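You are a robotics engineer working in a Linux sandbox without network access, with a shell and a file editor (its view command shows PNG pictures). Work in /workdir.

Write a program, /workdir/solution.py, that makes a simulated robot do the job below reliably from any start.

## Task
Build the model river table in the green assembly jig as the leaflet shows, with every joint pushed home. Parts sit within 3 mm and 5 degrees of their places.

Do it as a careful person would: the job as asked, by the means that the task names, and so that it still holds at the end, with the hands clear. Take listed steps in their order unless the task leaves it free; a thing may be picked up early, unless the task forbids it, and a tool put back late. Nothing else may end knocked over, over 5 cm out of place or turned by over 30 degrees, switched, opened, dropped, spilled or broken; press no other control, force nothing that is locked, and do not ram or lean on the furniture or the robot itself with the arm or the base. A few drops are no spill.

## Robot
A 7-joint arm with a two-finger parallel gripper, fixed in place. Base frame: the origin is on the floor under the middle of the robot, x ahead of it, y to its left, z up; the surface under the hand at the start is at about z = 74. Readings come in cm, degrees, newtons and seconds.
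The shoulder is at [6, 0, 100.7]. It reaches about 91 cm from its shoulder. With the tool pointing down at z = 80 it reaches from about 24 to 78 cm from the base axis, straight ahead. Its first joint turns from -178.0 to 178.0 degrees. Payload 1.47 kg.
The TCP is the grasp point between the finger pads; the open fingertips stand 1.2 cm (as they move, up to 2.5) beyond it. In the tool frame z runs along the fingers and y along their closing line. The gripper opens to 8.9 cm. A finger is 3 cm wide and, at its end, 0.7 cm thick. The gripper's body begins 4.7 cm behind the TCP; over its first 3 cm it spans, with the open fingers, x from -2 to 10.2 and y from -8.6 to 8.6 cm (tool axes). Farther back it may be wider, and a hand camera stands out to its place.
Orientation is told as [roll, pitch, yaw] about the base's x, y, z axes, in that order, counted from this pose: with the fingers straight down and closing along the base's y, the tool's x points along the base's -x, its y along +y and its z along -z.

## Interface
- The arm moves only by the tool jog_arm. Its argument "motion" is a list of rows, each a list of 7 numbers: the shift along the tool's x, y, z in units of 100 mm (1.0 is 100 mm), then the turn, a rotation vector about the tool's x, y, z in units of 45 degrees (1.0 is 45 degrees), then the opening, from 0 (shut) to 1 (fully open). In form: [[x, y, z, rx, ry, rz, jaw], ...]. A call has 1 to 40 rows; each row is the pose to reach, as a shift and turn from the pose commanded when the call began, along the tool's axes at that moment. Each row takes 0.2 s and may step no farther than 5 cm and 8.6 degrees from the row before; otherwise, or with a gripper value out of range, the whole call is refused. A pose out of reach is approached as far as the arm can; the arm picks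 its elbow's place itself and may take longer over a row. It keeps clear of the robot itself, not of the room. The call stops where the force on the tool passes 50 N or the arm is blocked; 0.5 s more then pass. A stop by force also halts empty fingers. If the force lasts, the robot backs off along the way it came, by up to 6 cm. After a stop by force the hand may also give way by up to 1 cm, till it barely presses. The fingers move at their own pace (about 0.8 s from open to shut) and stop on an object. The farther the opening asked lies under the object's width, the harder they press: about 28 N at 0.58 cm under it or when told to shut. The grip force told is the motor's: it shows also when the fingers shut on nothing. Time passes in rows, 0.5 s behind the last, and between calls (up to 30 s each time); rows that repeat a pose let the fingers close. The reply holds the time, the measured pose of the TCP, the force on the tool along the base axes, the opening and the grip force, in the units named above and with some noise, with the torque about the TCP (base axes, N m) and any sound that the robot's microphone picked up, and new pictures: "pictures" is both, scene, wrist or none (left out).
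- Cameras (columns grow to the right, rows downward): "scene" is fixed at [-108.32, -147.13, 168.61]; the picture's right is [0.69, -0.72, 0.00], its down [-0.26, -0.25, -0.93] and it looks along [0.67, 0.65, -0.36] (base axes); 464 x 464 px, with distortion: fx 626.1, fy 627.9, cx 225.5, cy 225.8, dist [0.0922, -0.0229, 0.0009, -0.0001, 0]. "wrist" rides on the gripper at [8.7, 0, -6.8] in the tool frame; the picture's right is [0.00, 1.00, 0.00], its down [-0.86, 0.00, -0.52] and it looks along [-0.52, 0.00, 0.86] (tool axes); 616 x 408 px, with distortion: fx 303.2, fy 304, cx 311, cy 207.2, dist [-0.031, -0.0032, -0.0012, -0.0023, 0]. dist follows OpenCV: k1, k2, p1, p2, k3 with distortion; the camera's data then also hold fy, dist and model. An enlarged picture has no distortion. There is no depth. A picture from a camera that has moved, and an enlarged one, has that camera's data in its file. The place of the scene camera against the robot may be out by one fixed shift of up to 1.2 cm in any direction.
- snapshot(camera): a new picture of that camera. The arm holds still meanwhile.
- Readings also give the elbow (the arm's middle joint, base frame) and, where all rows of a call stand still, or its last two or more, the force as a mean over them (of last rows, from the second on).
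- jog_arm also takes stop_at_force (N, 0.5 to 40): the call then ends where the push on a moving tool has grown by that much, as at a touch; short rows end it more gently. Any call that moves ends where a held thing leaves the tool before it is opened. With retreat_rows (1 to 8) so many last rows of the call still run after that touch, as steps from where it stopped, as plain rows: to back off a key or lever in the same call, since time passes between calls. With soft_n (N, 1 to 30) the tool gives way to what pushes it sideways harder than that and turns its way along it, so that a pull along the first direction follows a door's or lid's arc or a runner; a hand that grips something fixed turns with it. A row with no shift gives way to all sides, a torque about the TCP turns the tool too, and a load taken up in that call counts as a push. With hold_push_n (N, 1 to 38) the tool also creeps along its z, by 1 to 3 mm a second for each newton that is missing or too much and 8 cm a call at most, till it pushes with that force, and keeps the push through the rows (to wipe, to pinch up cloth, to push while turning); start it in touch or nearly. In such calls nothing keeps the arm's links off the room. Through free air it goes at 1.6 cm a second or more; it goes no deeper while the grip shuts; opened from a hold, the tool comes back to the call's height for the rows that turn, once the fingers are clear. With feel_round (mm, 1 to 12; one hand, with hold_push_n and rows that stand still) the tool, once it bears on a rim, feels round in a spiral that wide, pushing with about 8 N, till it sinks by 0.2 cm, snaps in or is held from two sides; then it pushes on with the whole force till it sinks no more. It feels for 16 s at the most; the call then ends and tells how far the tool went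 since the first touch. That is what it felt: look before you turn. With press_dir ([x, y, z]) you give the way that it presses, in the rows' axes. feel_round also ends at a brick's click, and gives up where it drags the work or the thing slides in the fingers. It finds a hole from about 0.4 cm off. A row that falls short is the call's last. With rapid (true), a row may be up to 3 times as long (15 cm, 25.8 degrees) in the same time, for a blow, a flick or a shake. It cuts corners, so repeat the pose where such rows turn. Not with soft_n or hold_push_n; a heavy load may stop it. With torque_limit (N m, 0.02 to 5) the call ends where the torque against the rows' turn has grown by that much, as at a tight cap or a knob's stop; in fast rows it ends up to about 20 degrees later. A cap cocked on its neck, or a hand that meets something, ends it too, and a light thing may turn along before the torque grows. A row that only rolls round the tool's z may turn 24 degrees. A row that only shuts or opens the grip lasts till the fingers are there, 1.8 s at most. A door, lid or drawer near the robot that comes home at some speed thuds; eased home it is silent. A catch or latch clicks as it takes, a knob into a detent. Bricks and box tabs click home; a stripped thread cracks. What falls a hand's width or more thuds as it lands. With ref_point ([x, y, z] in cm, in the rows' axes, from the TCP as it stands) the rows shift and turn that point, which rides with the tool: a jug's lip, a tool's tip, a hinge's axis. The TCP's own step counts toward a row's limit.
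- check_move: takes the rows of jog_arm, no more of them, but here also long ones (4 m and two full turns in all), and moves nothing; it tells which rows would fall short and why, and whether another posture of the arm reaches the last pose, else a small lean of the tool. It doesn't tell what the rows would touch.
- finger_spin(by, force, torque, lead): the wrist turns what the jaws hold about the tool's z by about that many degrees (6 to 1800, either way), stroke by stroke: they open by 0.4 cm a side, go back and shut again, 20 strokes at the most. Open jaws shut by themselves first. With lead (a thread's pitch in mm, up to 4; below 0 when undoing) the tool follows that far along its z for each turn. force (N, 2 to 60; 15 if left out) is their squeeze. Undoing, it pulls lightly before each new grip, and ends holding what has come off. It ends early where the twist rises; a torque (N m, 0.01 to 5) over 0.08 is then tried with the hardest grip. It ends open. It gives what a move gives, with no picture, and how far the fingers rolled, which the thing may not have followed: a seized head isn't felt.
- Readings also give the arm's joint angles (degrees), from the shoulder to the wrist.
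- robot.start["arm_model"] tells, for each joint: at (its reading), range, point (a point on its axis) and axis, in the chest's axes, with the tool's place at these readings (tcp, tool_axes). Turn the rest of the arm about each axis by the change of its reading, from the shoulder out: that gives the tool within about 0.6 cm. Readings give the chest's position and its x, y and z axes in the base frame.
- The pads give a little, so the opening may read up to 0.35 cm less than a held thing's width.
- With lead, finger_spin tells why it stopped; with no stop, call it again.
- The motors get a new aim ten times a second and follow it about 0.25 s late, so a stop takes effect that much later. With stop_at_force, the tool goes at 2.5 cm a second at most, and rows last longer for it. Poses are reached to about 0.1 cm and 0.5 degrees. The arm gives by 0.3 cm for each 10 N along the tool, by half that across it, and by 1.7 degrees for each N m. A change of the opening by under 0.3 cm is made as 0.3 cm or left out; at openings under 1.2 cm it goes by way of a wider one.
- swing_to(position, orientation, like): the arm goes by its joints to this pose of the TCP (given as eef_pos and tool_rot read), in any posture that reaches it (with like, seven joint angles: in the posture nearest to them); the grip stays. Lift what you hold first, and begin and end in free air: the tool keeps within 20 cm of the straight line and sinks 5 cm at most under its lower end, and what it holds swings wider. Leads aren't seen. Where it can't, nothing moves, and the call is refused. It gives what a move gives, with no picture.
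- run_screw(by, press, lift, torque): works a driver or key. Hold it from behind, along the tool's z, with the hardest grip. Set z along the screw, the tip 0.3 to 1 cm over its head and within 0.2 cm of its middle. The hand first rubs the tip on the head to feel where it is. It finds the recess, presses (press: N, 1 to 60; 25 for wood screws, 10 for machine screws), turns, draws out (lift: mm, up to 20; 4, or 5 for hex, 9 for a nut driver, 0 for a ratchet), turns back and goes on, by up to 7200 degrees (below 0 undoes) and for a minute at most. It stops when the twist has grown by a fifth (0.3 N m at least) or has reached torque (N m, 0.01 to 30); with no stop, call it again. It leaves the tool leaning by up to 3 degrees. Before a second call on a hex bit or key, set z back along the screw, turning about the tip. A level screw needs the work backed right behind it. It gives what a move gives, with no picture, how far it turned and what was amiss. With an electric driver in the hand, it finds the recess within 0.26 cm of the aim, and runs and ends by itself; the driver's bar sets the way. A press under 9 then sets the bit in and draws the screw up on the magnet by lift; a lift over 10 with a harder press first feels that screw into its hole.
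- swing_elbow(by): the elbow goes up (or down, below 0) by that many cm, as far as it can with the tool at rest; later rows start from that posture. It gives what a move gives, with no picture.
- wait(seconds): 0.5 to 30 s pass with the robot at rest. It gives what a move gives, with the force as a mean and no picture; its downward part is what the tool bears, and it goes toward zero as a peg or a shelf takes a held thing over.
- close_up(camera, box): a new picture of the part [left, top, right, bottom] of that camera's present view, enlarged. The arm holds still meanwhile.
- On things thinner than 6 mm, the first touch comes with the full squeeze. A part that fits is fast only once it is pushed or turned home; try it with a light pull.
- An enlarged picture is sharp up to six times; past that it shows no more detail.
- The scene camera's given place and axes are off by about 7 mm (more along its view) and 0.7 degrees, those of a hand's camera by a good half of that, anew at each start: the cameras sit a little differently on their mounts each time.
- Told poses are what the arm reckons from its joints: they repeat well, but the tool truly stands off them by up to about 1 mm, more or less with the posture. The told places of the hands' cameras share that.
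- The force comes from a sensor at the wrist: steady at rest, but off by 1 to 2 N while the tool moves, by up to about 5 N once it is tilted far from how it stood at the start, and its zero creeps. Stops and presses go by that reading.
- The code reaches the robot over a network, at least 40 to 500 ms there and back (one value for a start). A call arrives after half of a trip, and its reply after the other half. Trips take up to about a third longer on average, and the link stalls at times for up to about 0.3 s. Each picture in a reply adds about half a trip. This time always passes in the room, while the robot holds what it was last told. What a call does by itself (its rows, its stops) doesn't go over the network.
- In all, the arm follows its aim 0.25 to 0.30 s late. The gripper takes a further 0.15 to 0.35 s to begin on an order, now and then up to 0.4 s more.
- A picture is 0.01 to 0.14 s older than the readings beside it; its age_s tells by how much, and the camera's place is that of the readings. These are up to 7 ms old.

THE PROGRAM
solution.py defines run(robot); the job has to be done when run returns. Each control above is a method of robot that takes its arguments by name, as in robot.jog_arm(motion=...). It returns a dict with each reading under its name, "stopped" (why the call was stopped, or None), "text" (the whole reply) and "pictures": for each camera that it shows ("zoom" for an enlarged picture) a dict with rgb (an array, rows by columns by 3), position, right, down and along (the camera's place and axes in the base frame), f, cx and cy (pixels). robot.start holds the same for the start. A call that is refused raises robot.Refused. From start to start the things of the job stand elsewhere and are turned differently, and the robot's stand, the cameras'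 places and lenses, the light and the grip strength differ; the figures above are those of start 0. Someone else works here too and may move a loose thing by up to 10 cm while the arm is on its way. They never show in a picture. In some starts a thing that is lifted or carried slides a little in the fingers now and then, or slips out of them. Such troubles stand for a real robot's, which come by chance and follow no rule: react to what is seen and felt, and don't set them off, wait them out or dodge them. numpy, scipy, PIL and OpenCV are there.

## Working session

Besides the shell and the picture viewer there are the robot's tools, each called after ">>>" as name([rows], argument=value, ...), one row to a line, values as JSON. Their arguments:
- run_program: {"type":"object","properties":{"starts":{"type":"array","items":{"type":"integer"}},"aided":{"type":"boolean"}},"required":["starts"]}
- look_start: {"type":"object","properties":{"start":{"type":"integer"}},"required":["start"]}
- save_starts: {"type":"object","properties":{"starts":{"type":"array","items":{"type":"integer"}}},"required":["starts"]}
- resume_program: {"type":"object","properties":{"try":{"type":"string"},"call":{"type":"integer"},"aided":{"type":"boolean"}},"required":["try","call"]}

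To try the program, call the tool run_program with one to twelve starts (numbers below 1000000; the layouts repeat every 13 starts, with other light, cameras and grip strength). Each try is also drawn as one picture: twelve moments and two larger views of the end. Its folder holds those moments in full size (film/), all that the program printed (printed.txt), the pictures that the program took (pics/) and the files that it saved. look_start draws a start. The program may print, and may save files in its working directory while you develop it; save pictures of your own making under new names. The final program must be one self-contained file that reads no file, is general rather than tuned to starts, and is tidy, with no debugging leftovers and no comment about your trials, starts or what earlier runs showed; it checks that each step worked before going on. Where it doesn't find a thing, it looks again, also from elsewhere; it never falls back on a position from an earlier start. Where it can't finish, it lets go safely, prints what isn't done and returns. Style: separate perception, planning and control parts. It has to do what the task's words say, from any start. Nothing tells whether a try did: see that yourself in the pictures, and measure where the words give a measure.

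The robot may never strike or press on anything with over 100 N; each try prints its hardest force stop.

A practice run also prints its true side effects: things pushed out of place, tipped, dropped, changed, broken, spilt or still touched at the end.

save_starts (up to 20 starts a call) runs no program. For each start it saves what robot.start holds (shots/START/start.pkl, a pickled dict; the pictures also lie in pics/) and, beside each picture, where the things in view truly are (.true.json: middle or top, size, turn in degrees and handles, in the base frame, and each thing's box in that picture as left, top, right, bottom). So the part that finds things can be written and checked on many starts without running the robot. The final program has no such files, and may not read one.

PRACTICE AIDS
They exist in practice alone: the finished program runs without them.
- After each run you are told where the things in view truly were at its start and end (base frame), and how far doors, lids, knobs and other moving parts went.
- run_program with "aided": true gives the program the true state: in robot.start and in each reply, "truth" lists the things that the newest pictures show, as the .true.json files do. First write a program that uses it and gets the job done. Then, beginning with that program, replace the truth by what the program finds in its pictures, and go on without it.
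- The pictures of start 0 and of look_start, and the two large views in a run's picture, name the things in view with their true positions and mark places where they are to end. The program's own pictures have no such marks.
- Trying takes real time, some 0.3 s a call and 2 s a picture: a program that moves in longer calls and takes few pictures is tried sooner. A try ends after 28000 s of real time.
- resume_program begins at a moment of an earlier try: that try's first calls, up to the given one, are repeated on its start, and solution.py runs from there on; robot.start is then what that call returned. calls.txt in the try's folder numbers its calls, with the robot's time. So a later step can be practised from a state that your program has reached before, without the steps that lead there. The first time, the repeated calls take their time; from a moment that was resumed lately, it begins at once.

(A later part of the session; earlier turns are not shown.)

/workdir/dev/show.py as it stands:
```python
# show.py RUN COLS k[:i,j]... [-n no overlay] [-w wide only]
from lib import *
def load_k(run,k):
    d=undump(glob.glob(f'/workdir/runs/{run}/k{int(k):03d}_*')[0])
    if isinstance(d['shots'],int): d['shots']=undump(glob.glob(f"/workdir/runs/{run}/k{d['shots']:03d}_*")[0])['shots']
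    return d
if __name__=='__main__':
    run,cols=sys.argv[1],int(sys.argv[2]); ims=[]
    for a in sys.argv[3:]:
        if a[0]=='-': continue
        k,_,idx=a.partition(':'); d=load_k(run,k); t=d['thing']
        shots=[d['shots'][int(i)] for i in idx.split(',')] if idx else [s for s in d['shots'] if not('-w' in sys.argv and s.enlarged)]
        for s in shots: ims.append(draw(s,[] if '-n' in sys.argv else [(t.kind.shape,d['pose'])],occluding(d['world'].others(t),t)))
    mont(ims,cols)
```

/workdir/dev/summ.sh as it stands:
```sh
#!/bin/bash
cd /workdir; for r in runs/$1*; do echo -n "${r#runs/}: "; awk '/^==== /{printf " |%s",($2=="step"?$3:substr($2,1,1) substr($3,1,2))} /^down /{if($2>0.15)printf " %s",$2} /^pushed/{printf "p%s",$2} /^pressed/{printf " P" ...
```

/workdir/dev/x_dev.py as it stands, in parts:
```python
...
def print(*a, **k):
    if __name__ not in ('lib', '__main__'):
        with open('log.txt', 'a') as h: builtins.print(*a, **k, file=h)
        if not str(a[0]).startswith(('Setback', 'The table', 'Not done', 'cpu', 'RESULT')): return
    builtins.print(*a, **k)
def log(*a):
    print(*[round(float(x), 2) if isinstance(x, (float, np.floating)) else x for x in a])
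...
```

```bash
cd /workdir && ls runs | tail -30; dev/summ.sh 039; dev/summ.sh 038; grep -n "Setback\|DROPPED" runs/039_start43/log.txt runs/039_start48/log.txt | head -40
```

```text
033_start19
034_start16
035_start21
035_start22
036_start22
037_start18
038_start26
038_start27
038_start28
038_start29
038_start30
038_start31
038_start32
038_start33
038_start35
038_start36
038_start37
038_start38
039_start31
039_start37
039_start39
039_start40
039_start41
039_start42
039_start43
039_start45
039_start46
039_start47
039_start48
039_start49
039_start31:  |0 0.57 0.58 0.58 |rle |rle |rfo |1 |2 |4 SB |rle |4 |3 |5 |6 SB |6 T |rwe SB |rwe |rwe |7 F T P |8 |9 |10 |11 |12 BUILT
039_start37:  |0 SB |0 |1 |2 SB |2 |4 SB |rle |3 |4 1.19 1.16 |5 |6 F F T P |7 SB |7 T P P |8 |9 |10 |11 |12 BUILT
039_start39:  |0 |1 |2 |4 |3 |5 SB |rst |5 |6 SB |rwe SB |rwe |6 T |7 F T P |8 |9 |10 |11 |12 SB |12 SB SB SB SB SB
039_start40:  |0 |1 |2 |4 0.27p0.22 |3 |5 |6 SB |rwe |6 T |7 T P |8 |9 SB |9 |10 |11 |12 BUILT
039_start41:  |0 |1 |2 SB |rfo |rfo |2 |4 |3 |5 |6 T P |7 SB |rwe |7 T P |8 |9 |10 |11 |12 BUILT
039_start42:  |rwa |0 |1 |2 |4 |3 |5 |6 SB |6 T P |dwe |dwe |dwe |rwe |rwe |7 SB |rwe |7 T P P |8 SB |8 |9 |10 |11 |12 BUILT
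039_start43:  |rbe |0 |1 0.28 |2 |4 |3 |5 |6 SB |rwe SB |rwe SB |6 T P |rwe SB |rwe SB |rwe SB |rwe SB |rwe SB
039_start45:  |0 SB |0 |1 |2 |4 SB |4 1.26 SB |3 1.14 |5 SB |6 T P P SB |7 SB |rwe SB |rwe SB |dwe SB
039_start46:  |0 |1 SB |1 |2 |4 1.65 1.99 SB SB |rle |rfo |rfo SB |0 |2 |4 1.19 |3 1.87 2.86 2.88 2.88 2.89 2.94 2.99 3.04 2.99 3.03 SB |3 SB |3 |5 |6 T P |7 SB |7 T P |8 SB |8 |9 |10 |11 |12 BUILT
039_start47:  |0 |1 |2 |4 |3 |5 SB SB SB SB SB
039_start48:  |0 |1 |2 |4 |3 |5 |6 F T |7 SB |rwe |7 T P |8 SB |8 |9 |10 |11 1.4 |12 SB |rri SB |rri SB |dri |rri SB |rri SB
039_start49:  |0 |1 |2 |4 |3 1.29 1.32 1.22 1.26 1.32 |5 |6 T P |7 SB |rwe SB |dwe |rwe SB |rwe |rwe |7 F F T P |8 |rbe |9 |10 |11 SB |11 |12 SB |rri |12 BUILT
038_start26:  |0 |1 |2 |4 1.13 1.19 1.16 1.19 1.2 |3 |5 |6 F F F F T P |7 F F F T |8 SB P |8 |9 SB |9 |10 |11 |12 SB |12 SB |12 BUILT
038_start27:  |0 |1 |2 1.3 1.38 2.05 1.36 1.52 0.2p0.19 |4 1.2 |3 |5 |6 F T P |7 F F F T P |8 |9 |10 |11 1.41 |12 BUILT
038_start28:  |0 |1 |2 |4 |3 |5 |6 F F F F F F T P |7 T P |8 |9 |10 |11 |12 BUILT
038_start29:  |rwa |0 |1 |2 |4 |3 |5 |6 T P |7 F T |8 |9 |10 |11 |12 BUILT
038_start30:  |rbe |0 |1 |2 SB |2 |4 |3 1.12 |5 |6 T P |7 F F F T P |8 |rbe |9 |10 |rwa |11 SB |11 |12 BUILT
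038_start31:  |0 |rle SB SB SB SB
038_start32:  |0 |1 SB |2 |4 |3 |5 |6 T P |7 T P |8 |9 |10 |11 |12 BUILT
038_start33:  |0 SB |0 |1 |2 |4 1.24 1.17 |3 |5 |6 T P P |7 T P P |8 |9 |10 |11 |12 BUILT
038_start35:  |0 |1 0.52 |2 |4 |3 1.25 |5 |6 T P P |7 F F T P |8 SB |8 |9 |10 |11 |12 BUILT
038_start36:  |0 |1 |2 |4 |3 1.16 |5 |6 F T P |7 F F T P |8 SB |rbe |8 |rbe |9 |10 |11 |12 BUILT
038_start37:  |0 |1 0.56 |2 1.3 0.22p0.23 |4 |3 |5 SB |rst |5 |6 T P P SB |rwe SB |rwe |rwe |rwe |rwe |rwe SB |rwe |rwe |rwe SB
038_start38:  |0 |rfo |1 |2 |4 |3 |5 |6 T P |7 T P |8 |9 |10 |11 |12 BUILT
runs/039_start43/log.txt:117:RESULT DROPPED wedge at [63.01 25.8  94.  ]
runs/039_start43/log.txt:118:Setback: the wedge slipped out of the fingers.
runs/039_start43/log.txt:138:Setback: the wedge is not held well.
runs/039_start43/log.txt:151:Setback: the wedge is not held well.
runs/039_start43/log.txt:187:Setback: the wedge is not held well.
runs/039_start43/log.txt:199:Setback: the wedge is not held well.
runs/039_start43/log.txt:211:Setback: the wedge is not held well.
runs/039_start43/log.txt:223:Setback: the wedge is not held well.
runs/039_start43/log.txt:237:Setback: the wedge slipped out of the fingers.
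runs/039_start48/log.txt:131:RESULT DROPPED wedge at [61.94 -5.39 94.62]
runs/039_start48/log.txt:132:Setback: the wedge slipped out of the fingers.
runs/039_start48/log.txt:182:Setback: the fingers missed the bearer.
runs/039_start48/log.txt:259:RESULT DROPPED river at [53.01 24.43 96.22]
runs/039_start48/log.txt:260:Setback: the river slipped out of the fingers.
runs/039_start48/log.txt:289:Setback: the river slipped out of the fingers.
runs/039_start48/log.txt:300:Setback: the river is not held well.
runs/039_start48/log.txt:319:Setback: the river is not held well.
runs/039_start48/log.txt:330:Setback: the river is not held well.
```

```bash
cd /workdir && sed -n 1,140p runs/039_start46/log.txt | cut -c1-200; cat runs/039_start46/printed.txt | tail -30 | cut -c1-300
```

```text
identified jig [50.8  -4.76 74.75] 0.19 0.33 0.23
identified jig [50.19 -6.68 74.75] 0.57 0.62 0.5
identified walnut half [46.64 12.92 74.8 ] 0.73 0.81 0.54
identified walnut half [48.67 33.2  74.8 ] 0.72 0.79 0.5
identified foot rail [39.35 -8.88 75.03] 0.7 0.91 0.42
identified bearer [ 46.83 -53.37  75.55] 0.65 0.82 0.74
identified bearer [ 41.81 -45.58  75.55] 0.63 0.84 0.73
identified foot [ 46.79 -26.83  75.3 ] 0.6 0.79 0.68
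identified foot [ 43.24 -38.49  75.3 ] 0.59 0.79 0.68
identified slotted block [ 59.34 -35.79  75.  ] 0.47 0.65 0.57
identified river [45.26 22.78 74.8 ] 0.47 0.84 0.49
slips [0.07 0.11 0.13 0.07 0.05 0.07]
calibration [-0.   -0.01 -0.   -0.01  0.03 -0.09] [4, 4, 3, 2, 3, 4, 4, 4] [ 0.41 -0.04  0.23  0.15  0.1  -0.01] [ 50.79  -6.79  74.92  -0.02  -0.05 -90.01] [0.   0.   0.01]
identified walnut half [46.82 13.13 74.8 ] 0.82 0.92 0.82
identified walnut half [48.96 33.57 74.8 ] 0.77 0.84 0.75
identified foot rail [39.64 -8.96 75.03] 0.73 0.93 0.58
identified bearer [ 47.28 -53.75  75.55] 0.64 0.83 0.78
identified bearer [ 42.21 -45.9   75.55] 0.62 0.86 0.81
identified foot [ 47.2  -26.96  75.3 ] 0.61 0.8 0.71
identified foot [ 43.64 -38.74  75.3 ] 0.59 0.8 0.7
identified slotted block [ 59.85 -35.95  75.  ] 0.52 0.71 0.6
identified river [45.67 23.07 74.8 ] 0.5 0.89 0.78
identified walnut half [46.78 13.1  74.8 ] 0.78 0.88 0.83
identified walnut half [48.99 33.63 74.8 ] 0.77 0.85 0.83
identified foot rail [39.64 -8.98 75.03] 0.74 0.93 0.56
identified bearer [ 42.23 -45.9   75.55] 0.66 0.89 0.85
identified bearer [ 47.31 -53.75  75.55] 0.65 0.84 0.81
identified foot [ 47.19 -26.95  75.3 ] 0.65 0.83 0.73
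identified foot [ 43.64 -38.7   75.3 ] 0.6 0.81 0.68
identified slotted block [ 59.88 -35.95  75.  ] 0.52 0.71 0.61
identified stretcher [ 30.3  -16.54  75.1 ] 0.5 0.86 0.49
identified river [45.68 23.08 74.8 ] 0.48 0.82 0.79
[c115]
==== step 0 foot t 180.8
swing by [-43.02  -0.12  43.     0.22   0.3   -0.21  -0.03]
[k1] sight foot [-0.06 -0.04  0.01  0.    0.01  0.04] 0.93 0.9
swing by [-42.57  -1.99  42.2    0.28  -8.41  -0.7    6.39]
at grip foot 0.0 4.2 True [-0.03  0.01 -0.02 -0.2   0.09 -0.12] 0.69 0.61 [ 0.    0.01 -0.02  0.07  0.07 -0.07]
shut 2.6 2.6 24.0 [-0.3, 0.1, -0.2]
[k2] hold [ 0.    0.    0.01 -0.   -0.02 -0.05] 0.86 0.8
RESULT plan {7: 0.6, 3: 0.13839519394601407}
[k3] hold [ 0.01  0.    0.25 -0.07  0.12  0.03] 0.89 0.8
hover (0, 0) [-0.04 -0.03 -0.01  0.03  0.18  0.01]
stopped: stopped in row 13: the force on the tool changed by as much as was asked; the commanded pose now lies on the row's line, as far along as the tool got 0.22 0.11 [-0.1, -0.2, 0.6] 2.6
down -0.0 [ 0.04 -0.03  0.2  -0.07  0.08  0.01] [0.5, -0.1, 0.1]
[k4] inspect foot [-0.02 -0.07 -0.05 -0.03  0.17  0.03] 0.92 0.82 226.0 0.01
[c166]
==== step 1 foot t 272.6
[k5] sight foot [ 0.02 -0.08  0.01  0.   -0.    0.01] 0.9 0.81
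at grip foot 0.0 4.2 True [-0.03 -0.02 -0.02  0.1   0.2  -0.06] 0.72 0.6 [-0.03 -0.01  0.02  0.02  0.1  -0.11]
shut 2.6 2.6 23.7 [0.0, -0.4, 0.5]
[k6] hold [-0.01 -0.03 -0.    0.01 -0.05  0.01] 0.9 0.74
stopped: stopped in row 5: the held thing left the tool; the commanded pose is now the measured one 13.48 61.27 [-0.8, -0.5, -0.1] 0.0
Setback: the foot slipped out of the fingers.
[c187]
loose foot rail 0.93 0.69 577.2 0.13
loose bearer 0.84 0.78 852.4 0.14
loose slotted block 0.79 0.66 351.6 0.16
loose stretcher 0.88 0.63 573.6 0.13
loose leg 0.75 0.58 373.8 0.14
loose leg 0.7 0.6 347.8 0.16
[k7] search foot 6 [np.float32(0.96)] [0.8  0.8  0.8  0.8  0.55 0.5  0.5  0.49]
[k8] found [ 38.62 -32.88  75.33  -0.     0.01  -5.97] [-0. -0.  1.] 0.91 0.84
[c236]
[k9] inspect foot [-0.03 -0.05 -0.03  0.03  0.13 -0.  ] 0.92 0.82 230.0 0.01
[c248]
==== step 1 foot t 411.3
[k10] sight foot [ 0.   -0.02 -0.02  0.01 -0.01 -0.03] 0.92 0.84
at grip foot 0.0 4.2 True [ 0.   -0.02 -0.01  0.    0.3   0.  ] 0.69 0.6 [-0.02  0.   -0.    0.04  0.06 -0.11]
shut 2.6 2.6 24.1 [0.1, -0.7, 0.6]
[k11] hold [-0.02 -0.02 -0.02  0.01 -0.04 -0.1 ] 0.9 0.74
[k12] hold [ 0.01  0.    0.   -0.01 -0.02  0.  ] 0.91 0.88
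hover (0, 0) [ 0.02 -0.02  0.02 -0.14 -0.07  0.01]
stopped: stopped in row 13: the force on the tool changed by as much as was asked; the commanded pose now lies on the row's line, as far along as the tool got 0.17 0.16 [-0.1, -0.8, 0.8] 2.6
down -0.03 [-0.01 -0.    0.17 -0.14 -0.07  0.01] [-0.2, -0.5, 0.3]
[k13] inspect foot [ 0.01 -0.02 -0.02  0.08 -0.04 -0.03] 0.91 0.79 224.8 0.01
[c294]
==== step 2 foot rail t 473.1
[k14] sight foot rail [ 0.01  0.01  0.12  0.01 -0.01  0.08] 0.94 0.67
at grip foot rail 0.0 3.2 True [-0.03 -0.02 -0.03  0.2  -0.08 -0.05] 0.89 0.61 [-0.01  0.    0.01 -0.2   0.42 -0.  ]
shut 1.61 1.6 23.7 [0.1, -0.1, 0.4]
[k15] hold [ 0.01 -0.03 -0.    0.02 -0.03 -0.05] 0.95 0.68
[k16] hold [ 0.04  0.   -0.06  0.01 -1.1  -0.07] 0.88 0.85
hover (0, 0) [-0.05 -0.02 -0.02  0.09  0.21 -0.13]
stopped: stopped in row 23: the force on the tool changed by as much as was asked; the commanded pose now lies on the row's line, as far along as the tool got 0.22 0.25 [0.1, -0.2, 0.8] 1.61
down 0.03 [ 0.   -0.    0.23  0.09 -0.19 -0.12] [-0.1, -0.3, 0.3]
[k17] inspect foot rail [-0.01 -0.09 -0.08 -0.43 -0.03 -0.29] 0.97 0.34 275.4 0.02
[c343]
==== step 4 leg t 538.2
[k18] sight leg [ 0.09  0.02 -0.   -0.04 -0.43 -0.02] 0.78 0.64
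at grip leg 0.0 2.8 True [ 0.02 -0.01 -0.    0.17 -0.06 -0.22] 0.83 0.71 [ 0.12 -0.05  0.01 -0.16 -0.27  0.03]
shut 1.2 1.2 24.5 [0.0, 0.3, 0.7]
[k19] hold [-0.03 -0.03 -0.04  0.02  0.02 -0.22] 0.81 0.4
[k20] hold [-0.13  0.   -0.12 -0.17  1.42 -0.6 ] 0.46 0.16
hover (0, 0) [-0.21  0.18  0.21  0.57  0.58  0.05]
stopped: stopped in row 10: the force on the tool changed by as much as was asked; the commanded pose now lies on the row's line, as far along as the tool got 1.88 1.22 [0.5, -1.3, 0.7] 1.35
down 1.65 [-0.4   0.31  1.85  0.77  0.88  0.26] [0.3, -1.5, 0.8]
[k21] hold [ 0.   -0.03 -0.01  0.23  0.02  0.53] 0.4 0.23
[k22] hold [-0.08 -0.04 -0.01  0.45 27.19 -0.23] 0.53 0.28
hover (0, 0) [-0.74  0.46  0.15  1.04  1.75  0.41]
stopped: stopped in row 7: the force on the tool changed by as much as was asked; the commanded pose now lies on the row's line, as far along as the tool got 2.28 2.55 [1.4, -2.4, 0.0] 1.27
down 1.99 [-0.85  0.67  2.19  1.58  1.94  0.38] [1.3, -2.8, -0.1]
[k23] hold [ 0.11  0.    0.77 -0.2  -2.86  2.22] 0.38 0.08
[k24] hold [  0.47   0.12  -0.05  -0.84 -19.19   3.78] 0.35 0.1
Setback: the leg has shifted in the fingers.
[c397]
spot [  43.5   -27.5    74.     -0.     -0.   -179.95]
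[k25] hold [ 0.02  0.04  0.01 -0.13 -0.01  0.89] 0.4 0.09
[c409]
doubt foot [ 0.09  0.34  0.81 -4.   -2.69 -6.73] 0.13 0.05 347.6 [0.01 0.02 0.01 0.49 0.17 0.21]
[k26] inspect foot [ 0.34 -0.04  0.93 -2.73  4.2  -4.59] 0.12 0.09 625.4 0.01
[k27] inspect foot [ 0.08 -0.01 -0.04 -0.05 -0.11 -0.06] 0.82 0.67 406.8 0.01
doubt foot rail [-0.08 -0.04  1.   -0.99  5.59 -0.02] 0.71 0.51 522.2 [0.01 0.   0.   0.2  0.03 0.03]
[k28] inspect foot rail [-0.02  0.01  0.99  0.81 -5.56 -0.03] 0.72 0.57 778.4 0.01
Setback: the foot is not in its seat.
[c469]
loose foot rail 0.87 0.59 753.0 0.06
loose slotted block 0.76 0.7 356.4 0.05
loose leg 0.08 0.02 558.6 1.02
loose leg 0.72 0.57 393.6 0.05
[k29] search foot 6 [np.float32(0.9)] [0.78 0.77 0.77 0.77 0.62 0.62 0.62 0.62]
[k30] found [ 50.76 -17.76  76.89  83.95   0.74   0.57] [-0.    0.99  0.11] 0.91 0.81
[k31] search leg 6 [np.float32(0.95)] [0.73 0.73 0.22 0.21 0.13 0.12 0.11 0.1 ]
[k32] found [ 49.28 -27.53  77.89  -0.01 -78.08  -0.01] [ 0.98 -0.    0.21] 0.69 0.64
[c535]
[k33] inspect foot [ 0.06 -0.01 -0.02  0.05 -0.06 -0.04] 0.88 0.77 203.2 0.01
[c550]
==== relocate leg t 859.4
[k34] sight leg [ 0.04  0.02  0.04  0.13 -0.11  0.03] 0.77 0.62
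clasp 3.6 2.6 [ 0.53  0.   -0.85] [5.36 0.   9.75]
at grip leg 3.6 2.6 True [-0.    0.03 -0.02  0.06  0.1   0.11] 0.71 0.39 [-0.14 -0.05  0.01 -0.24  0.67 -0.09]
shut 1.2 1.2 23.6 [-0.4, 0.8, 0.4]
[k35] hold [-0.01  0.02 -0.01  0.09  0.05  0.1 ] 0.77 0.62
spot [ 48.5 -32.5  74.    0.    0.   90. ]
[k36] hold [ 0.   -0.   -0.    0.01  0.05  0.12] 0.69 0.56
stopped: stopped in row 12: the force on the tool changed by as much as was asked; the commanded pose now lies on the row's line, as far along as the tool got 0.22 0.23 [-0.3, 0.5, 0.4] 1.2
[c583]
==== relocate foot rail t 918.4
[k37] sight foot rail [-0.03  0.    0.06 -0.24 -0.46  0.09] 0.87 0.81
clasp 0.8 3.0 [ 0.02 -0.21 -0.98] [-0.24  0.01  2.97]
RESULT plan {7: 0.6, 3: 0.13839519394601407}
Setback: the foot slipped out of the fingers.
Setback: the leg has shifted in the fingers.
Setback: the foot is not in its seat.
Setback: the foot is not where it was.
RESULT DROPPED leg at [ 59.65 -31.97  84.68]
Setback: the leg does not go into its joint.
Setback: the leg is not where it was.
RESULT DROPPED wedge at [ 62.36 -13.16  96.2 ]
Setback: the wedge slipped out of the fingers.
Setback: the fingers missed the bearer.
The table is built, and every part was seen in its seat.
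cpu 369 MB 476
```

```bash
cd /workdir && sed -n 115,240p runs/039_start43/log.txt | cut -c1-180
```

```text
shut 0.68 0.7 27.9 [0.1, -0.7, -0.8]
[k36] hold [-0.03 -0.02 -0.01  0.04 -0.03  0.05] 0.92 0.87
RESULT DROPPED wedge at [63.01 25.8  94.  ]
Setback: the wedge slipped out of the fingers.
[c482]
loose slotted block 0.8 0.7 432.6 0.13
loose wedge 0.51 0.42 100.8 0.2
[k37] search wedge 6 [np.float32(0.86)] [0.79 0.76 0.37 0.33 0.19 0.18 0.14 0.27]
[k38] found [  60.78   23.49   74.29  -12.85  120.87 -120.86] [-0. -1. -0.] 0.7 0.54
[c534]
[k39] inspect foot [ 0.06 -0.01 -0.03 -0.18 -0.14 -0.2 ] 0.78 0.65 102.0 0.01
[k40] inspect foot [-0.05  0.03 -0.04 -0.18  0.07  0.05] 0.84 0.77 93.8 0.02
[k41] inspect foot rail [ 0.03  0.01  0.03  0.32 -0.13 -0.19] 0.79 0.46 195.0 0.01
[k42] inspect leg [ 0.08  0.03  0.01 -0.05 -0.18 -0.08] 0.69 0.58 225.4 0.01
[k43] inspect leg [-0.07  0.03  0.01  0.01  0.12  0.25] 0.64 0.55 229.8 0.01
[k44] inspect stretcher [ 0.02 -0.01  0.02 -0.4   0.06 -0.01] 0.81 0.49 272.0 0.02
[c567]
==== relocate wedge t 742.8
[k45] sight wedge [ 0.01 -0.07  0.01  0.   -0.97 -0.01] 0.95 0.87
clasp 7.23 2.53 [-0.15  0.65 -0.74] [-0.   -2.76  4.83]
at grip wedge 7.23 2.53 True [ 0.01 -0.03  0.   -0.01 -0.1   0.02] 0.76 0.55 [ 0.03  0.01 -0.02 -0.06 -0.26  0.02]
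shut 1.6 1.53 28.2 [1.5, -0.3, -0.7]
[k46] hold [-0.11 -0.04  0.16  0.07 -0.26 -0.1 ] 0.81 0.55
Setback: the wedge is not held well.
[c588]
loose slotted block 0.84 0.71 464.4 0.06
loose wedge 0.6 0.43 84.0 0.08
[k47] search wedge 6 [np.float32(0.84)] [0.84 0.84 0.84 0.84 0.83 0.83 0.83 0.6 ]
[k48] found [  60.77   23.5    74.3   -14.72  119.84 -119.84] [ 0. -1. -0.] 0.69 0.6
[c633]
==== relocate wedge t 850.5
[k49] sight wedge [-0.08 -0.05  0.02  0.    0.01  0.01] 0.93 0.87
clasp 7.23 2.53 [-0.16  0.65 -0.74] [-0.   -2.76  4.83]
at grip wedge 7.23 2.53 True [ 0.01 -0.03  0.01  0.11 -0.   -0.01] 0.76 0.56 [ 0.04 -0.01 -0.02 -0.1  -0.09  0.03]
shut 1.6 1.53 27.7 [1.5, -0.2, -0.2]
[k50] hold [-0.13 -0.03  0.22  0.03 -1.04  0.18] 0.86 0.19
Setback: the wedge is not held well.
[c654]
loose slotted block 0.83 0.72 465.6 0.02
loose wedge 0.63 0.42 84.0 0.04
[k51] search wedge 6 [np.float32(0.84)] [0.85 0.84 0.84 0.84 0.84 0.84 0.84 0.6 ]
[k52] found [  60.81   23.49   74.31  -15.47  119.42 -119.41] [ 0. -1. -0.] 0.64 0.51
[c701]
==== step 6 wedge t 960.1
doubt wedge [ 0.01  0.04  0.   -0.1  -0.2  -4.44] 0.82 0.31
[k53] sight wedge [-0.1   0.11  0.04  0.13  0.49 -0.56] 0.77 0.32
at grip wedge 1.6 2.3 True [ 0.05  0.01 -0.   -0.11 -0.12  0.12] 0.5 0.32 [ 0.   -0.01  0.08  0.61  0.11 -0.86]
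shut 0.72 0.7 27.8 [-0.1, -1.1, -0.3]
[k54] hold [-0.09 -0.03 -0.07  0.07 -0.29  0.02] 0.91 0.82
[k55] hold [ 0.    0.01  0.   -0.04 -0.   -0.01] 0.92 0.92
trim [0.07 0.07 0.02]
wedge over -0.08 0 [  10.58   -0.03    8.21   -5.45    0.61 -179.86] [0.7, 0.1, -0.2]
wedge down True [  10.57   -0.04    5.23   -5.61    0.61 -179.86] [0.7, 0.0, -0.1]
doubt wedge [ 0.04  0.05  0.46 -0.34 -0.63 -0.41] 0.61 0.34 26.2 [0.03 0.04 0.03 0.93 0.86 1.11]
[k56] inspect wedge [ 0.01 -0.06  0.46  0.43  0.72 -0.42] 0.68 0.48 46.8 0.03
pressed 0.46 -0.39 [0.5, -0.4, -0.3]
[k57] inspect wedge [ 0.04 -0.   -0.03  1.43 -0.27 -2.42] 0.67 0.31 22.7 0.05
[c795]
[k58] inspect foot [ 0.06  0.01 -0.04  0.03 -0.1  -0.03] 0.81 0.74 114.0 0.01
[k59] inspect foot [-0.04  0.04 -0.05  0.01  0.14  0.01] 0.8 0.71 111.0 0.01
[k60] inspect foot rail [ 0.02  0.03 -0.01  0.19 -0.07 -0.11] 0.86 0.44 203.0 0.02
[k61] inspect leg [ 0.09  0.04 -0.01  0.06 -0.13  0.07] 0.71 0.63 278.4 0.01
[k62] inspect leg [-0.08  0.03 -0.05 -0.07  0.16 -0.17] 0.61 0.5 319.0 0.01
[k63] inspect stretcher [ 0.07 -0.01 -0.01 -0.17  0.06 -0.06] 0.8 0.41 266.2 0.01
[k64] inspect wedge [ 0.1  -0.05 -0.02  0.9  -0.72 -1.63] 0.62 0.3 34.7 0.03
[c828]
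==== relocate wedge t 1139.4
[k65] sight wedge [-0.13 -0.05  0.02  0.01  0.64  0.  ] 0.94 0.86
clasp 7.63 2.53 [-0.18  0.72 -0.67] [ 0.   -2.69  5.08]
at grip wedge 7.63 2.53 True [0.04 0.01 0.05 0.01 0.   0.08] 0.68 0.5 [ 0.03 -0.01 -0.03 -0.04 -0.23  0.02]
shut 1.6 1.53 27.7 [1.9, 0.5, -0.1]
[k66] hold [-0.2  -0.02  0.48  0.04 -4.1  -0.07] 0.91 0.18
Setback: the wedge is not held well.
[c850]
loose slotted block 0.85 0.71 472.8 0.06
[k67] search wedge 6 [np.float32(0.84)] [0.84 0.84 0.84 0.83 0.83 0.82 0.8  0.61]
[k68] found [60.91 23.44 74.3  89.44 11.82 11.81] [-0.  1. -0.] 0.71 0.57
[c895]
==== relocate wedge t 1253.4
[k69] sight wedge [ 0.12  0.05  0.   -0.   -0.1   0.01] 0.95 0.88
clasp 7.63 2.53 [-0.19  0.72 -0.67] [-0.    2.69  5.08]
at grip wedge 7.63 2.53 True [-0.01  0.02  0.    0.03 -0.2  -0.03] 0.69 0.54 [-0.07  0.   -0.01  0.04  0.34  0.04]
shut 1.6 1.53 28.1 [1.8, 0.4, -0.1]
[k70] hold [-0.19 -0.02  0.46  0.1  -4.1  -0.41] 0.91 0.18
Setback: the wedge is not held well.
[c916]
loose slotted block 0.84 0.7 472.8 0.02
[k71] search wedge 6 [np.float32(0.85)] [0.83 0.8  0.8  0.8  0.6  0.6  0.56 0.41]
[k72] found [60.97 23.49 74.27 89.36 12.57 12.55] [-0.  1. -0.] 0.63 0.41
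[c960]
==== relocate wedge t 1355.1
[k73] sight wedge [ 0.06  0.08  0.01 -0.    0.24  0.01] 0.95 0.85
clasp 7.63 2.53 [-0.21  0.71 -0.67] [-0.    2.69  5.08]
at grip wedge 7.63 2.53 True [-0.02 -0.03 -0.02  0.04  0.1  -0.04] 0.71 0.53 [-0.04 -0.   -0.04  0.08  0.12  0.02]
shut 1.6 1.53 27.9 [1.5, 0.6, -0.1]
[k74] hold [-0.26 -0.04  0.47  0.01 -4.15  0.35] 0.91 0.18
Setback: the wedge is not held well.
[c981]
loose slotted block 0.84 0.69 473.1 0.01
[k75] search wedge 6 [np.float32(0.84)] [0.83 0.82 0.82 0.81 0.81 0.8  0.6  0.56]
[k76] found [  61.06   23.55   74.33  -12.96  117.92 -117.2 ] [-0.05 -1.    0.  ] 0.76 0.54
[c1025]
==== relocate wedge t 1458.4
[k77] sight wedge [ 0.04 -0.   -0.01 -0.08 -0.18 -3.1 ] 0.81 0.6
clasp 7.9 2.53 [-0.21  0.76 -0.62] [-0.   -2.63  5.25]
at grip wedge 7.9 2.53 True [-0.   -0.03  0.02 -0.06  0.1   0.21] 0.67 0.47 [ 0.02  0.09 -0.03  0.14 -0.67 -0.  ]
shut 1.6 1.53 28.1 [1.6, 0.5, -0.1]
[k78] hold [-0.26 -0.03  0.24  0.04 -0.51  0.06] 0.91 0.18
Setback: the wedge is not held well.
[c1049]
loose slotted block 0.86 0.73 472.5 0.02
[k79] search wedge 6 [np.float32(0.84)] [0.84 0.84 0.84 0.83 0.83 0.83 0.82 0.63]
[k80] found [61.07 23.5  74.28 89.39 12.28 12.29] [ 0.  1. -0.] 0.63 0.39
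[c1092]
==== relocate wedge t 1568.4
[k81] sight wedge [ 0.06  0.07  0.03 -0.    0.55 -0.  ] 0.94 0.82
clasp 34.0 6.6 [-0.  0. -1.] [-0.   2.1  2.6]
at grip wedge 34.0 6.6 True [ 0.04  0.02 -0.06 -0.2   0.   -0.2 ] 0.59 0.37 [-0.06 -0.06 -0.06 -0.34 -0.31  1.52]
shut 5.2 5.2 27.7 [-0.2, 0.2, -0.3]
[k82] hold [-0.04  0.01 -0.15  0.01  0.   -0.26] 0.67 0.47
spot [59.1  21.78 74.35 84.58 36.32 36.32]
stopped: stopped in row 4: the held thing left the tool; the commanded pose is now the measured one 3.27 28.42 [0.0, 0.1, -0.3] 0.0
Setback: the wedge slipped out of the fingers.
[c1113]
Not done: fitting a wedge, fitting a bearer, fitting a bearer, fitting a walnut half, fitting a walnut half, fitting a river
cpu 166 MB 351
```

```bash
cd /workdir && cat > dev/t.py <<'E'
import glob,re,collections
rows=[]
for f in sorted(glob.glob('/workdir/runs/03[5-9]*/log.txt')):
    kind=None
    for l in open(f):
        if l.startswith('==== step'): kind=l.split(' t ')[0].split(' ',3)[3]
        elif l.startswith('==== relocate'): kind='r:'+l.split(' t ')[0].split(' ',2)[2]
        m=re.match(r'\[k(\d+)\] hold (\[.*\]) (\S+) (\S+)',l)
        if m: rows.append((float(m[3]),float(m[4]),f[14:-8],m[1],kind,m[2]))
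print(len(rows))
for r in sorted(rows):
    if r[0]<0.66 or r[1]<0.3: print(*r)
E
python3 dev/t.py; cd dev; python3 show.py 039_start46 3 19:0 20:0 21:0 22:0 23:0 24:0
```

```text
807
0.3 0.06 039_start48 132 r:river [ 0.81  0.14  0.29 -0.01 24.62  2.56]
0.34 0.06 039_start48 126 r:river [ 0.63  0.05 -0.28  0.03 29.95  1.22]
0.34 0.06 039_start48 136 r:river [ 0.76  0.02 -0.22  0.12 28.22  1.91]
0.35 0.1 039_start46 24 leg [  0.47   0.12  -0.05  -0.84 -19.19   3.78]
0.38 0.08 039_start46 23 leg [ 0.11  0.    0.77 -0.2  -2.86  2.22]
0.4 0.09 039_start46 25 leg [ 0.02  0.04  0.01 -0.13 -0.01  0.89]
0.4 0.23 039_start46 21 leg [ 0.   -0.03 -0.01  0.23  0.02  0.53]
0.46 0.16 039_start46 20 leg [-0.13  0.   -0.12 -0.17  1.42 -0.6 ]
0.49 0.27 039_start46 77 leg [ 0.04 -0.    0.02 -0.02 -0.03 -0.04]
0.49 0.3 039_start46 78 leg [ 0.05  0.    0.02 -0.06 -0.02  0.01]
0.49 0.35 039_start46 63 leg [ 0.   -0.    0.    0.09 -0.    0.02]
0.5 0.27 039_start46 73 leg [-0.02 -0.   -0.    0.01  0.03 -0.05]
0.5 0.29 039_start46 75 leg [ 0.    0.   -0.   -0.16  0.02  0.11]
0.5 0.36 039_start46 62 leg [-0.02  0.01 -0.01  0.12 -0.01  0.24]
0.51 0.16 039_start46 59 leg [ 0.    0.04 -0.01 -0.02 -0.01 -0.8 ]
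0.52 0.26 039_start31 36 r:leg [-0.22  0.28  0.17 -1.35 -1.73  3.33]
0.52 0.31 039_start46 76 leg [-0.   -0.01  0.    0.06  0.01 -0.04]
0.52 0.33 039_start46 67 leg [ 0.01  0.    0.   -0.1   0.    0.  ]
0.52 0.33 039_start46 69 leg [-0.01 -0.   -0.   -0.   -0.01  0.05]
0.52 0.33 039_start46 71 leg [ 0.01 -0.01  0.   -0.11  0.    0.01]
0.52 0.34 039_start46 72 leg [ 0.    0.01  0.   -0.13 -0.02  0.02]
0.52 0.37 039_start46 66 leg [-0.    0.   -0.01 -0.   -0.01 -0.01]
0.53 0.28 039_start46 22 leg [-0.08 -0.04 -0.01  0.45 27.19 -0.23]
0.53 0.32 039_start46 74 leg [-0.01  0.   -0.   -0.07  0.01  0.03]
0.53 0.39 039_start46 65 leg [ 0.    0.   -0.    0.03 -0.01 -0.06]
0.54 0.3 039_start46 61 leg [-0.03 -0.03 -0.38  0.12  0.02 -0.18]
0.54 0.35 039_start46 68 leg [-0.02  0.   -0.01 -0.09 -0.    0.05]
0.54 0.35 039_start46 70 leg [-0.    0.   -0.   -0.04 -0.    0.  ]
0.55 0.38 039_start46 64 leg [ 0.01  0.   -0.01  0.02 -0.01 -0.16]
0.58 0.17 038_start30 98 walnut half [-0.   -0.12  2.13  0.07 -0.01  2.03]
0.59 0.34 039_start46 79 leg [-0.15  0.03 -0.06 -0.49  0.08 -0.02]
0.59 0.45 039_start37 95 bearer [ 0.04 -0.01  0.12 -0.03  0.13 -0.08]
0.59 0.47 039_start31 82 r:wedge [-0.12  0.03 -0.05 -0.03 -0.06  0.11]
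0.6 0.34 039_start46 60 leg [ -0.07   0.01  -0.24   0.19 -11.7   -0.38]
0.6 0.51 038_start29 64 bearer [-0.02 -0.05 -0.01  0.02  0.06 -0.05]
0.6 0.51 038_start29 65 bearer [-0.   -0.    0.01 -0.01  0.07  0.14]
0.62 0.49 038_start27 79 bearer [ 0.    0.   -0.    0.02 -0.01 -0.05]
0.62 0.5 038_start32 64 bearer [ 0.01 -0.    0.01 -0.03  0.02  0.02]
0.62 0.5 039_start42 80 r:wedge [ 0.01  0.01  0.01 -0.02  0.01  0.04]
0.63 0.4 038_start27 25 leg [-0.04 -0.04 -0.01  0.2  -0.09  0.07]
0.63 0.5 039_start49 94 bearer [ 0.   -0.    0.02  0.05  0.03  0.08]
0.63 0.54 038_start32 59 bearer [ 0.   -0.02  0.01 -0.04  0.03  0.04]
0.64 0.5 038_start32 60 bearer [ 0.01 -0.    0.   -0.09  0.01  0.01]
0.64 0.54 038_start27 74 bearer [-0.02 -0.03 -0.    0.01 -0.02  0.16]
0.65 0.51 038_start28 64 bearer [ 0.    0.    0.   -0.01 -0.01  0.05]
0.65 0.53 038_start27 75 bearer [ 0.   -0.    0.   -0.01 -0.01 -0.01]
0.65 0.53 038_start32 63 bearer [-0.01 -0.01 -0.    0.02 -0.01 -0.2 ]
0.65 0.53 039_start37 99 bearer [ 0.   -0.    0.28 -0.04 -0.04  0.  ]
0.65 0.53 039_start39 52 r:wedge [ 0.03  0.    0.14 -0.01  0.02  0.06]
0.65 0.53 039_start42 114 bearer [0.07 0.   0.1  0.   0.35 0.22]
0.65 0.57 039_start49 75 r:wedge [ 0.04 -0.01  0.02  0.01  0.03  0.06]
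0.76 0.25 038_start28 51 wedge [-0.04 -0.    0.06  0.01 -0.55  0.01]
0.81 0.19 038_start37 58 r:wedge [-0.36 -0.02  0.14  0.12 -2.2  -0.27]
0.86 0.19 039_start43 50 r:wedge [-0.13 -0.03  0.22  0.03 -1.04  0.18]
0.91 0.18 039_start43 66 r:wedge [-0.2  -0.02  0.48  0.04 -4.1  -0.07]
0.91 0.18 039_start43 70 r:wedge [-0.19 -0.02  0.46  0.1  -4.1  -0.41]
0.91 0.18 039_start43 74 r:wedge [-0.26 -0.04  0.47  0.01 -4.15  0.35]
0.91 0.18 039_start43 78 r:wedge [-0.26 -0.03  0.24  0.04 -0.51  0.06]
0.93 0.29 039_start31 78 r:wedge [-0.76  0.01  0.57 -0.06  4.1   0.31]
```

View /workdir/dev/a.png

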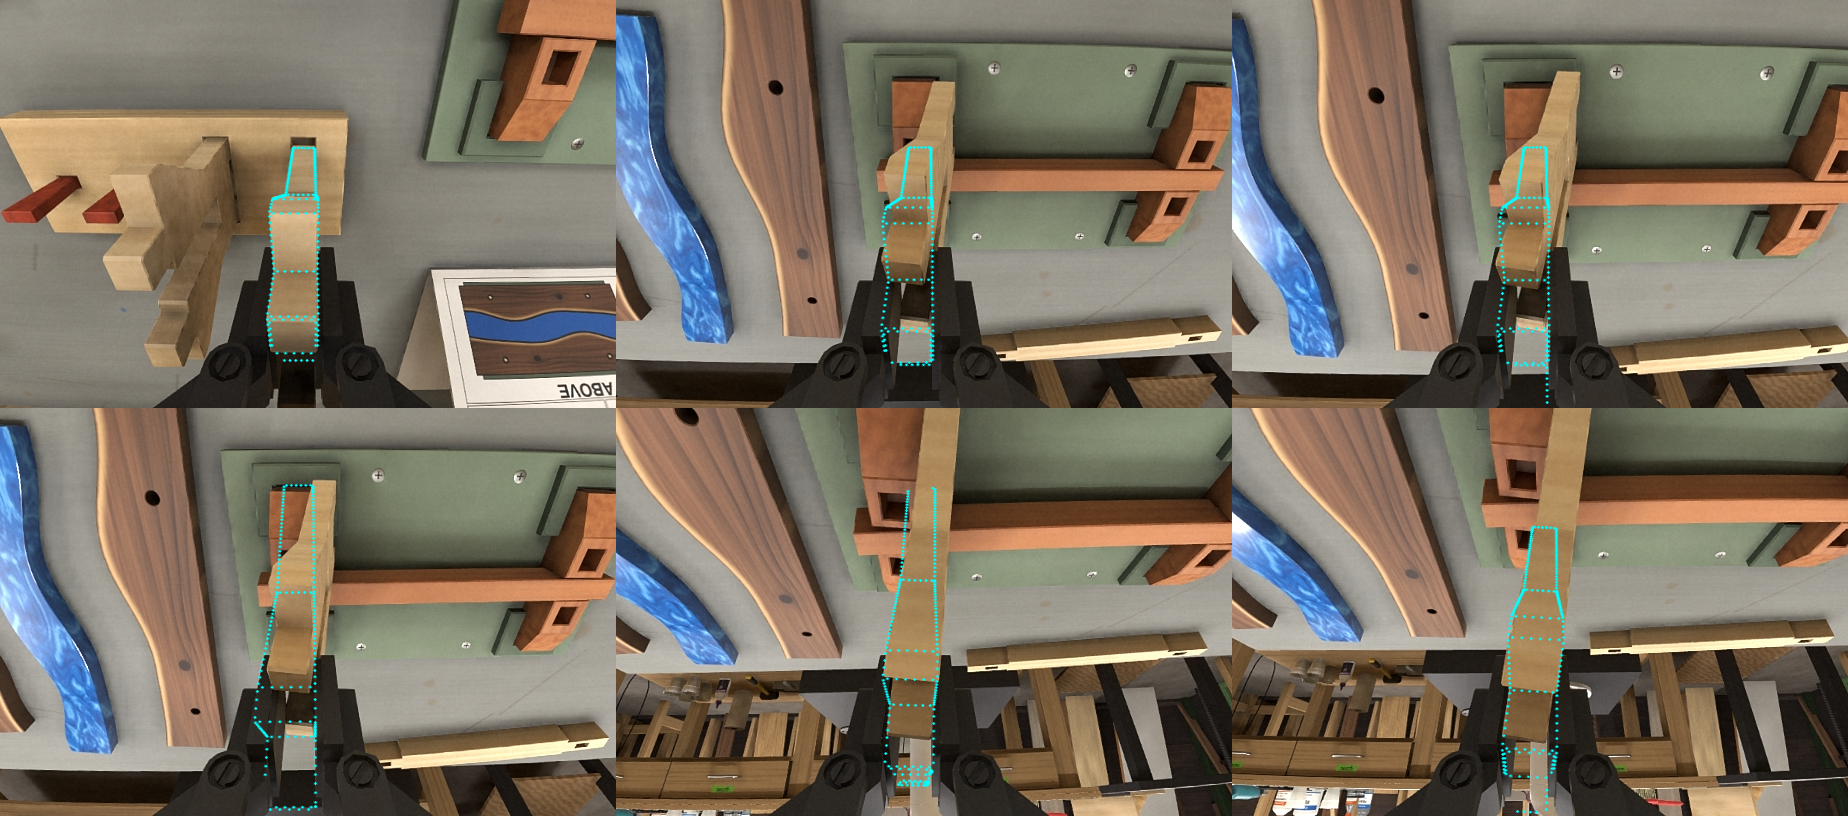

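```bash
cd /workdir && sed -n 255,335p runs/039_start48/log.txt | cut -c1-170; cd dev; python3 show.py 039_start48 3 125:0 126:0 126:1 132:0 136:0 136:1
```

```text
[k105] sight river [ 0.09  0.02 -0.01  0.   -0.02  0.01] 0.89 0.79
at grip river 0.0 5.86 True [-0.    0.04  0.   -0.1   0.02  0.13] 0.9 0.7 [ 0.    0.01 -0.05  0.81  0.03 -0.11]
shut 4.29 4.26 25.9 [0.4, -0.4, 0.8]
[k106] hold [-0.03  0.03  0.01 -0.05  0.03  0.04] 0.87 0.63
RESULT DROPPED river at [53.01 24.43 96.22]
Setback: the river slipped out of the fingers.
[c1105]
[k107] search river 6 [np.float32(0.86)] [0.75 0.75 0.75 0.73 0.73 0.54 0.25 0.23]
[k108] found [ 54.82  30.84  74.71 159.16 -83.99   0.18] [ 0. -0. -1.] 0.6 0.36
[c1155]
lean 0.0 [0.34 0.4 ] [0.56 0.42 0.21 0.06 0.04]
[k109] inspect foot [ 0.05 -0.01 -0.03 -0.06  0.    0.21] 0.82 0.71 47.8 0.03
[k110] inspect foot [-0.03  0.05 -0.09 -0.1  -0.19 -0.11] 0.79 0.68 48.4 0.04
[k111] inspect foot rail [ 0.03  0.15 -0.19  0.46 -0.45 -0.33] 0.72 0.36 50.2 0.02
[k112] inspect leg [ 0.09 -0.02 -0.04 -0.03 -0.41 -0.06] 0.72 0.4 25.2 0.03
[k113] inspect leg [-0.01  0.07 -0.06 -0.35  0.8  -0.36] 0.77 0.57 22.6 0.04
[k114] inspect stretcher [ 0.04  0.11 -0.1   0.12 -0.01 -0.29] 0.97 0.94 18.0 0.04
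doubt wedge [ 0.2  -0.04  2.38  0.21  0.31  0.01] 0.44 0.13 2.5 [0.21 0.26 0.09 4.4  4.51 3.96]
[k115] inspect wedge [ 0.    0.05 -0.18 -0.17  0.41  0.01] 0.67 0.44 26.8 0.02
doubt wedge [ 0.06 -0.13  2.83 -0.08  4.34 -0.48] 0.34 0.1 14.5 [0.12 0.14 0.04 3.2  2.38 2.7 ]
[k116] inspect wedge [ 0.2   0.09 -0.19 -0.84  1.38  0.07] 0.65 0.47 18.9 0.03
[k117] inspect bearer [ 0.06  0.04 -0.05 -0.49  0.35 -0.99] 0.68 0.51 83.0 0.01
[k118] inspect bearer [ 0.06  0.1  -0.06 -0.34 -0.81 -1.31] 0.59 0.37 83.8 0.02
[k119] inspect walnut half [ 0.22  0.09 -0.04 -0.79 -0.   -0.43] 0.58 0.48 414.0 0.01
[k120] inspect walnut half [-0.01  0.07 -0.07  0.24 -0.04 -0.58] 0.52 0.34 373.75 0.01
[c1210]
==== relocate river t 1746.1
[k121] sight river [-0.06  0.01 -0.1  -0.02 -0.11 -0.13] 0.83 0.67
clasp 36.8 6.06 [ 0.27 -0.61 -0.74] [-0.82 -0.16 -2.31]
at grip river 36.8 6.06 True [-0.03  0.   -0.03 -0.06  0.2   0.28] 0.84 0.68 [-0.06 -0.04  0.26 -1.4   0.22  0.41]
shut 4.25 4.26 25.9 [-0.9, 0.4, -0.6]
[k122] hold [-0.05  0.07  0.01 -0.18 -0.1   0.02] 0.86 0.78
spot [ 53.95  29.35  89.   -93.78  49.39  93.78]
stopped: stopped in row 13: the held thing left the tool; the commanded pose is now the measured one 0.04 0.27 [-0.8, -0.7, -0.2] 3.18
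Setback: the river slipped out of the fingers.
[c1235]
[k123] search river 6 [np.float32(0.9)] [0.67 0.31 0.26 0.54 0.24 0.24 0.24 0.23]
[k124] found [  59.46   30.52   74.69  141.38 -111.32    0.13] [ 0. -0. -1.] 0.57 0.3
[c1290]
==== relocate river t 1882.6
[k125] sight river [-0.17  0.03 -0.1  -0.01 -0.11 -0.21] 0.83 0.59
clasp 38.0 6.26 [ 0.17 -0.65 -0.74] [-0.83  0.01 -2.31]
at grip river 38.0 6.26 True [-0.03  0.01 -0.03 -0.08  0.1  -0.24] 0.85 0.64 [-0.05 -0.07  0.25 -1.73  0.32  0.39]
shut 4.4 4.26 25.2 [-1.4, -0.5, 0.4]
[k126] hold [ 0.63  0.05 -0.28  0.03 29.95  1.22] 0.34 0.06
Setback: the river is not held well.
[c1315]
[k127] search river 6 [np.float32(0.97)] [0.71 0.71 0.71 0.71 0.31 0.28 0.25 0.43]
[k128] found [ 59.31  30.54  74.7  111.24 141.42  -0.04] [-0.  0. -1.] 0.55 0.41
[c1369]
==== drag river [3. 0.] [ 0.  0. -1.] t 2005.1
stopped: stopped in row 11: the force on the tool changed by as much as was asked; the commanded pose now lies on the row's line, as far along as the tool got 1.13 0.14 [
touch [-0.05  0.03 -0.13 -0.    0.1   0.1 ] [0.7, -0.5, 0.6]
dragged [ 0.01  0.06 -0.12 -0.1   0.    0.  ] [-1.4, 0.1, 4.5]
[c1377]
[k129] search river 6 [np.float32(0.96)] [0.75 0.75 0.75 0.75 0.74 0.74 0.28 0.27]
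[k130] found [  61.82   30.63   74.72 -143.24  108.96   -0.26] [ 0. -0. -1.] 0.6 0.5
[c1429]
==== relocate river t 2108.6
[k131] sight river [-0.08  0.03 -0.08 -0.13 -0.12 -0.22] 0.84 0.68
clasp 38.0 6.26 [ 0.19 -0.64 -0.74] [-0.83  0.01 -2.31]
at grip river 38.0 6.26 True [ 0.01 -0.05  0.02 -0.07 -0.1   0.08] 0.86 0.56 [-0.01 -0.08  0.2  -1.89 -0.23  0.37]
shut 4.4 4.26 25.5 [-1.0, -0.2, -0.1]
[k132] hold [ 0.81  0.14  0.29 -0.01 24.62  2.56] 0.3 0.06
Setback: the river is not held well.
[c1459]
[k133] search river 6 [np.float32(0.96)] [0.74 0.73 0.73 0.73 0.29 0.25 0.23 0.23]
[k134] found [ 61.7   30.57  74.73 108.8  143.11  -0.  ] [-0.  0. -1.] 0.6 0.47
[c1512]
==== relocate river t 2243.2
[k135] sight river [ 0.02 -0.02 -0.07  0.14  0.19 -0.27] 0.85 0.64
clasp 38.0 6.26 [ 0.19 -0.64 -0.74] [ 0.83 -0.01 -2.31]
at grip river 38.0 6.26 True [ 0.03 -0.03  0.02  0.01  0.1   0.22] 0.83 0.61 [0.04 0.07 0.24 1.71 0.23 0.36]
shut 4.4 4.26 25.3 [-0.6, -0.3, -0.2]
[k136] hold [ 0.76  0.02 -0.22  0.12 28.22  1.91] 0.34 0.06
Setback: the river is not held well.
[c1542]
Not done: fitting a river
cpu 302 MB 467
```

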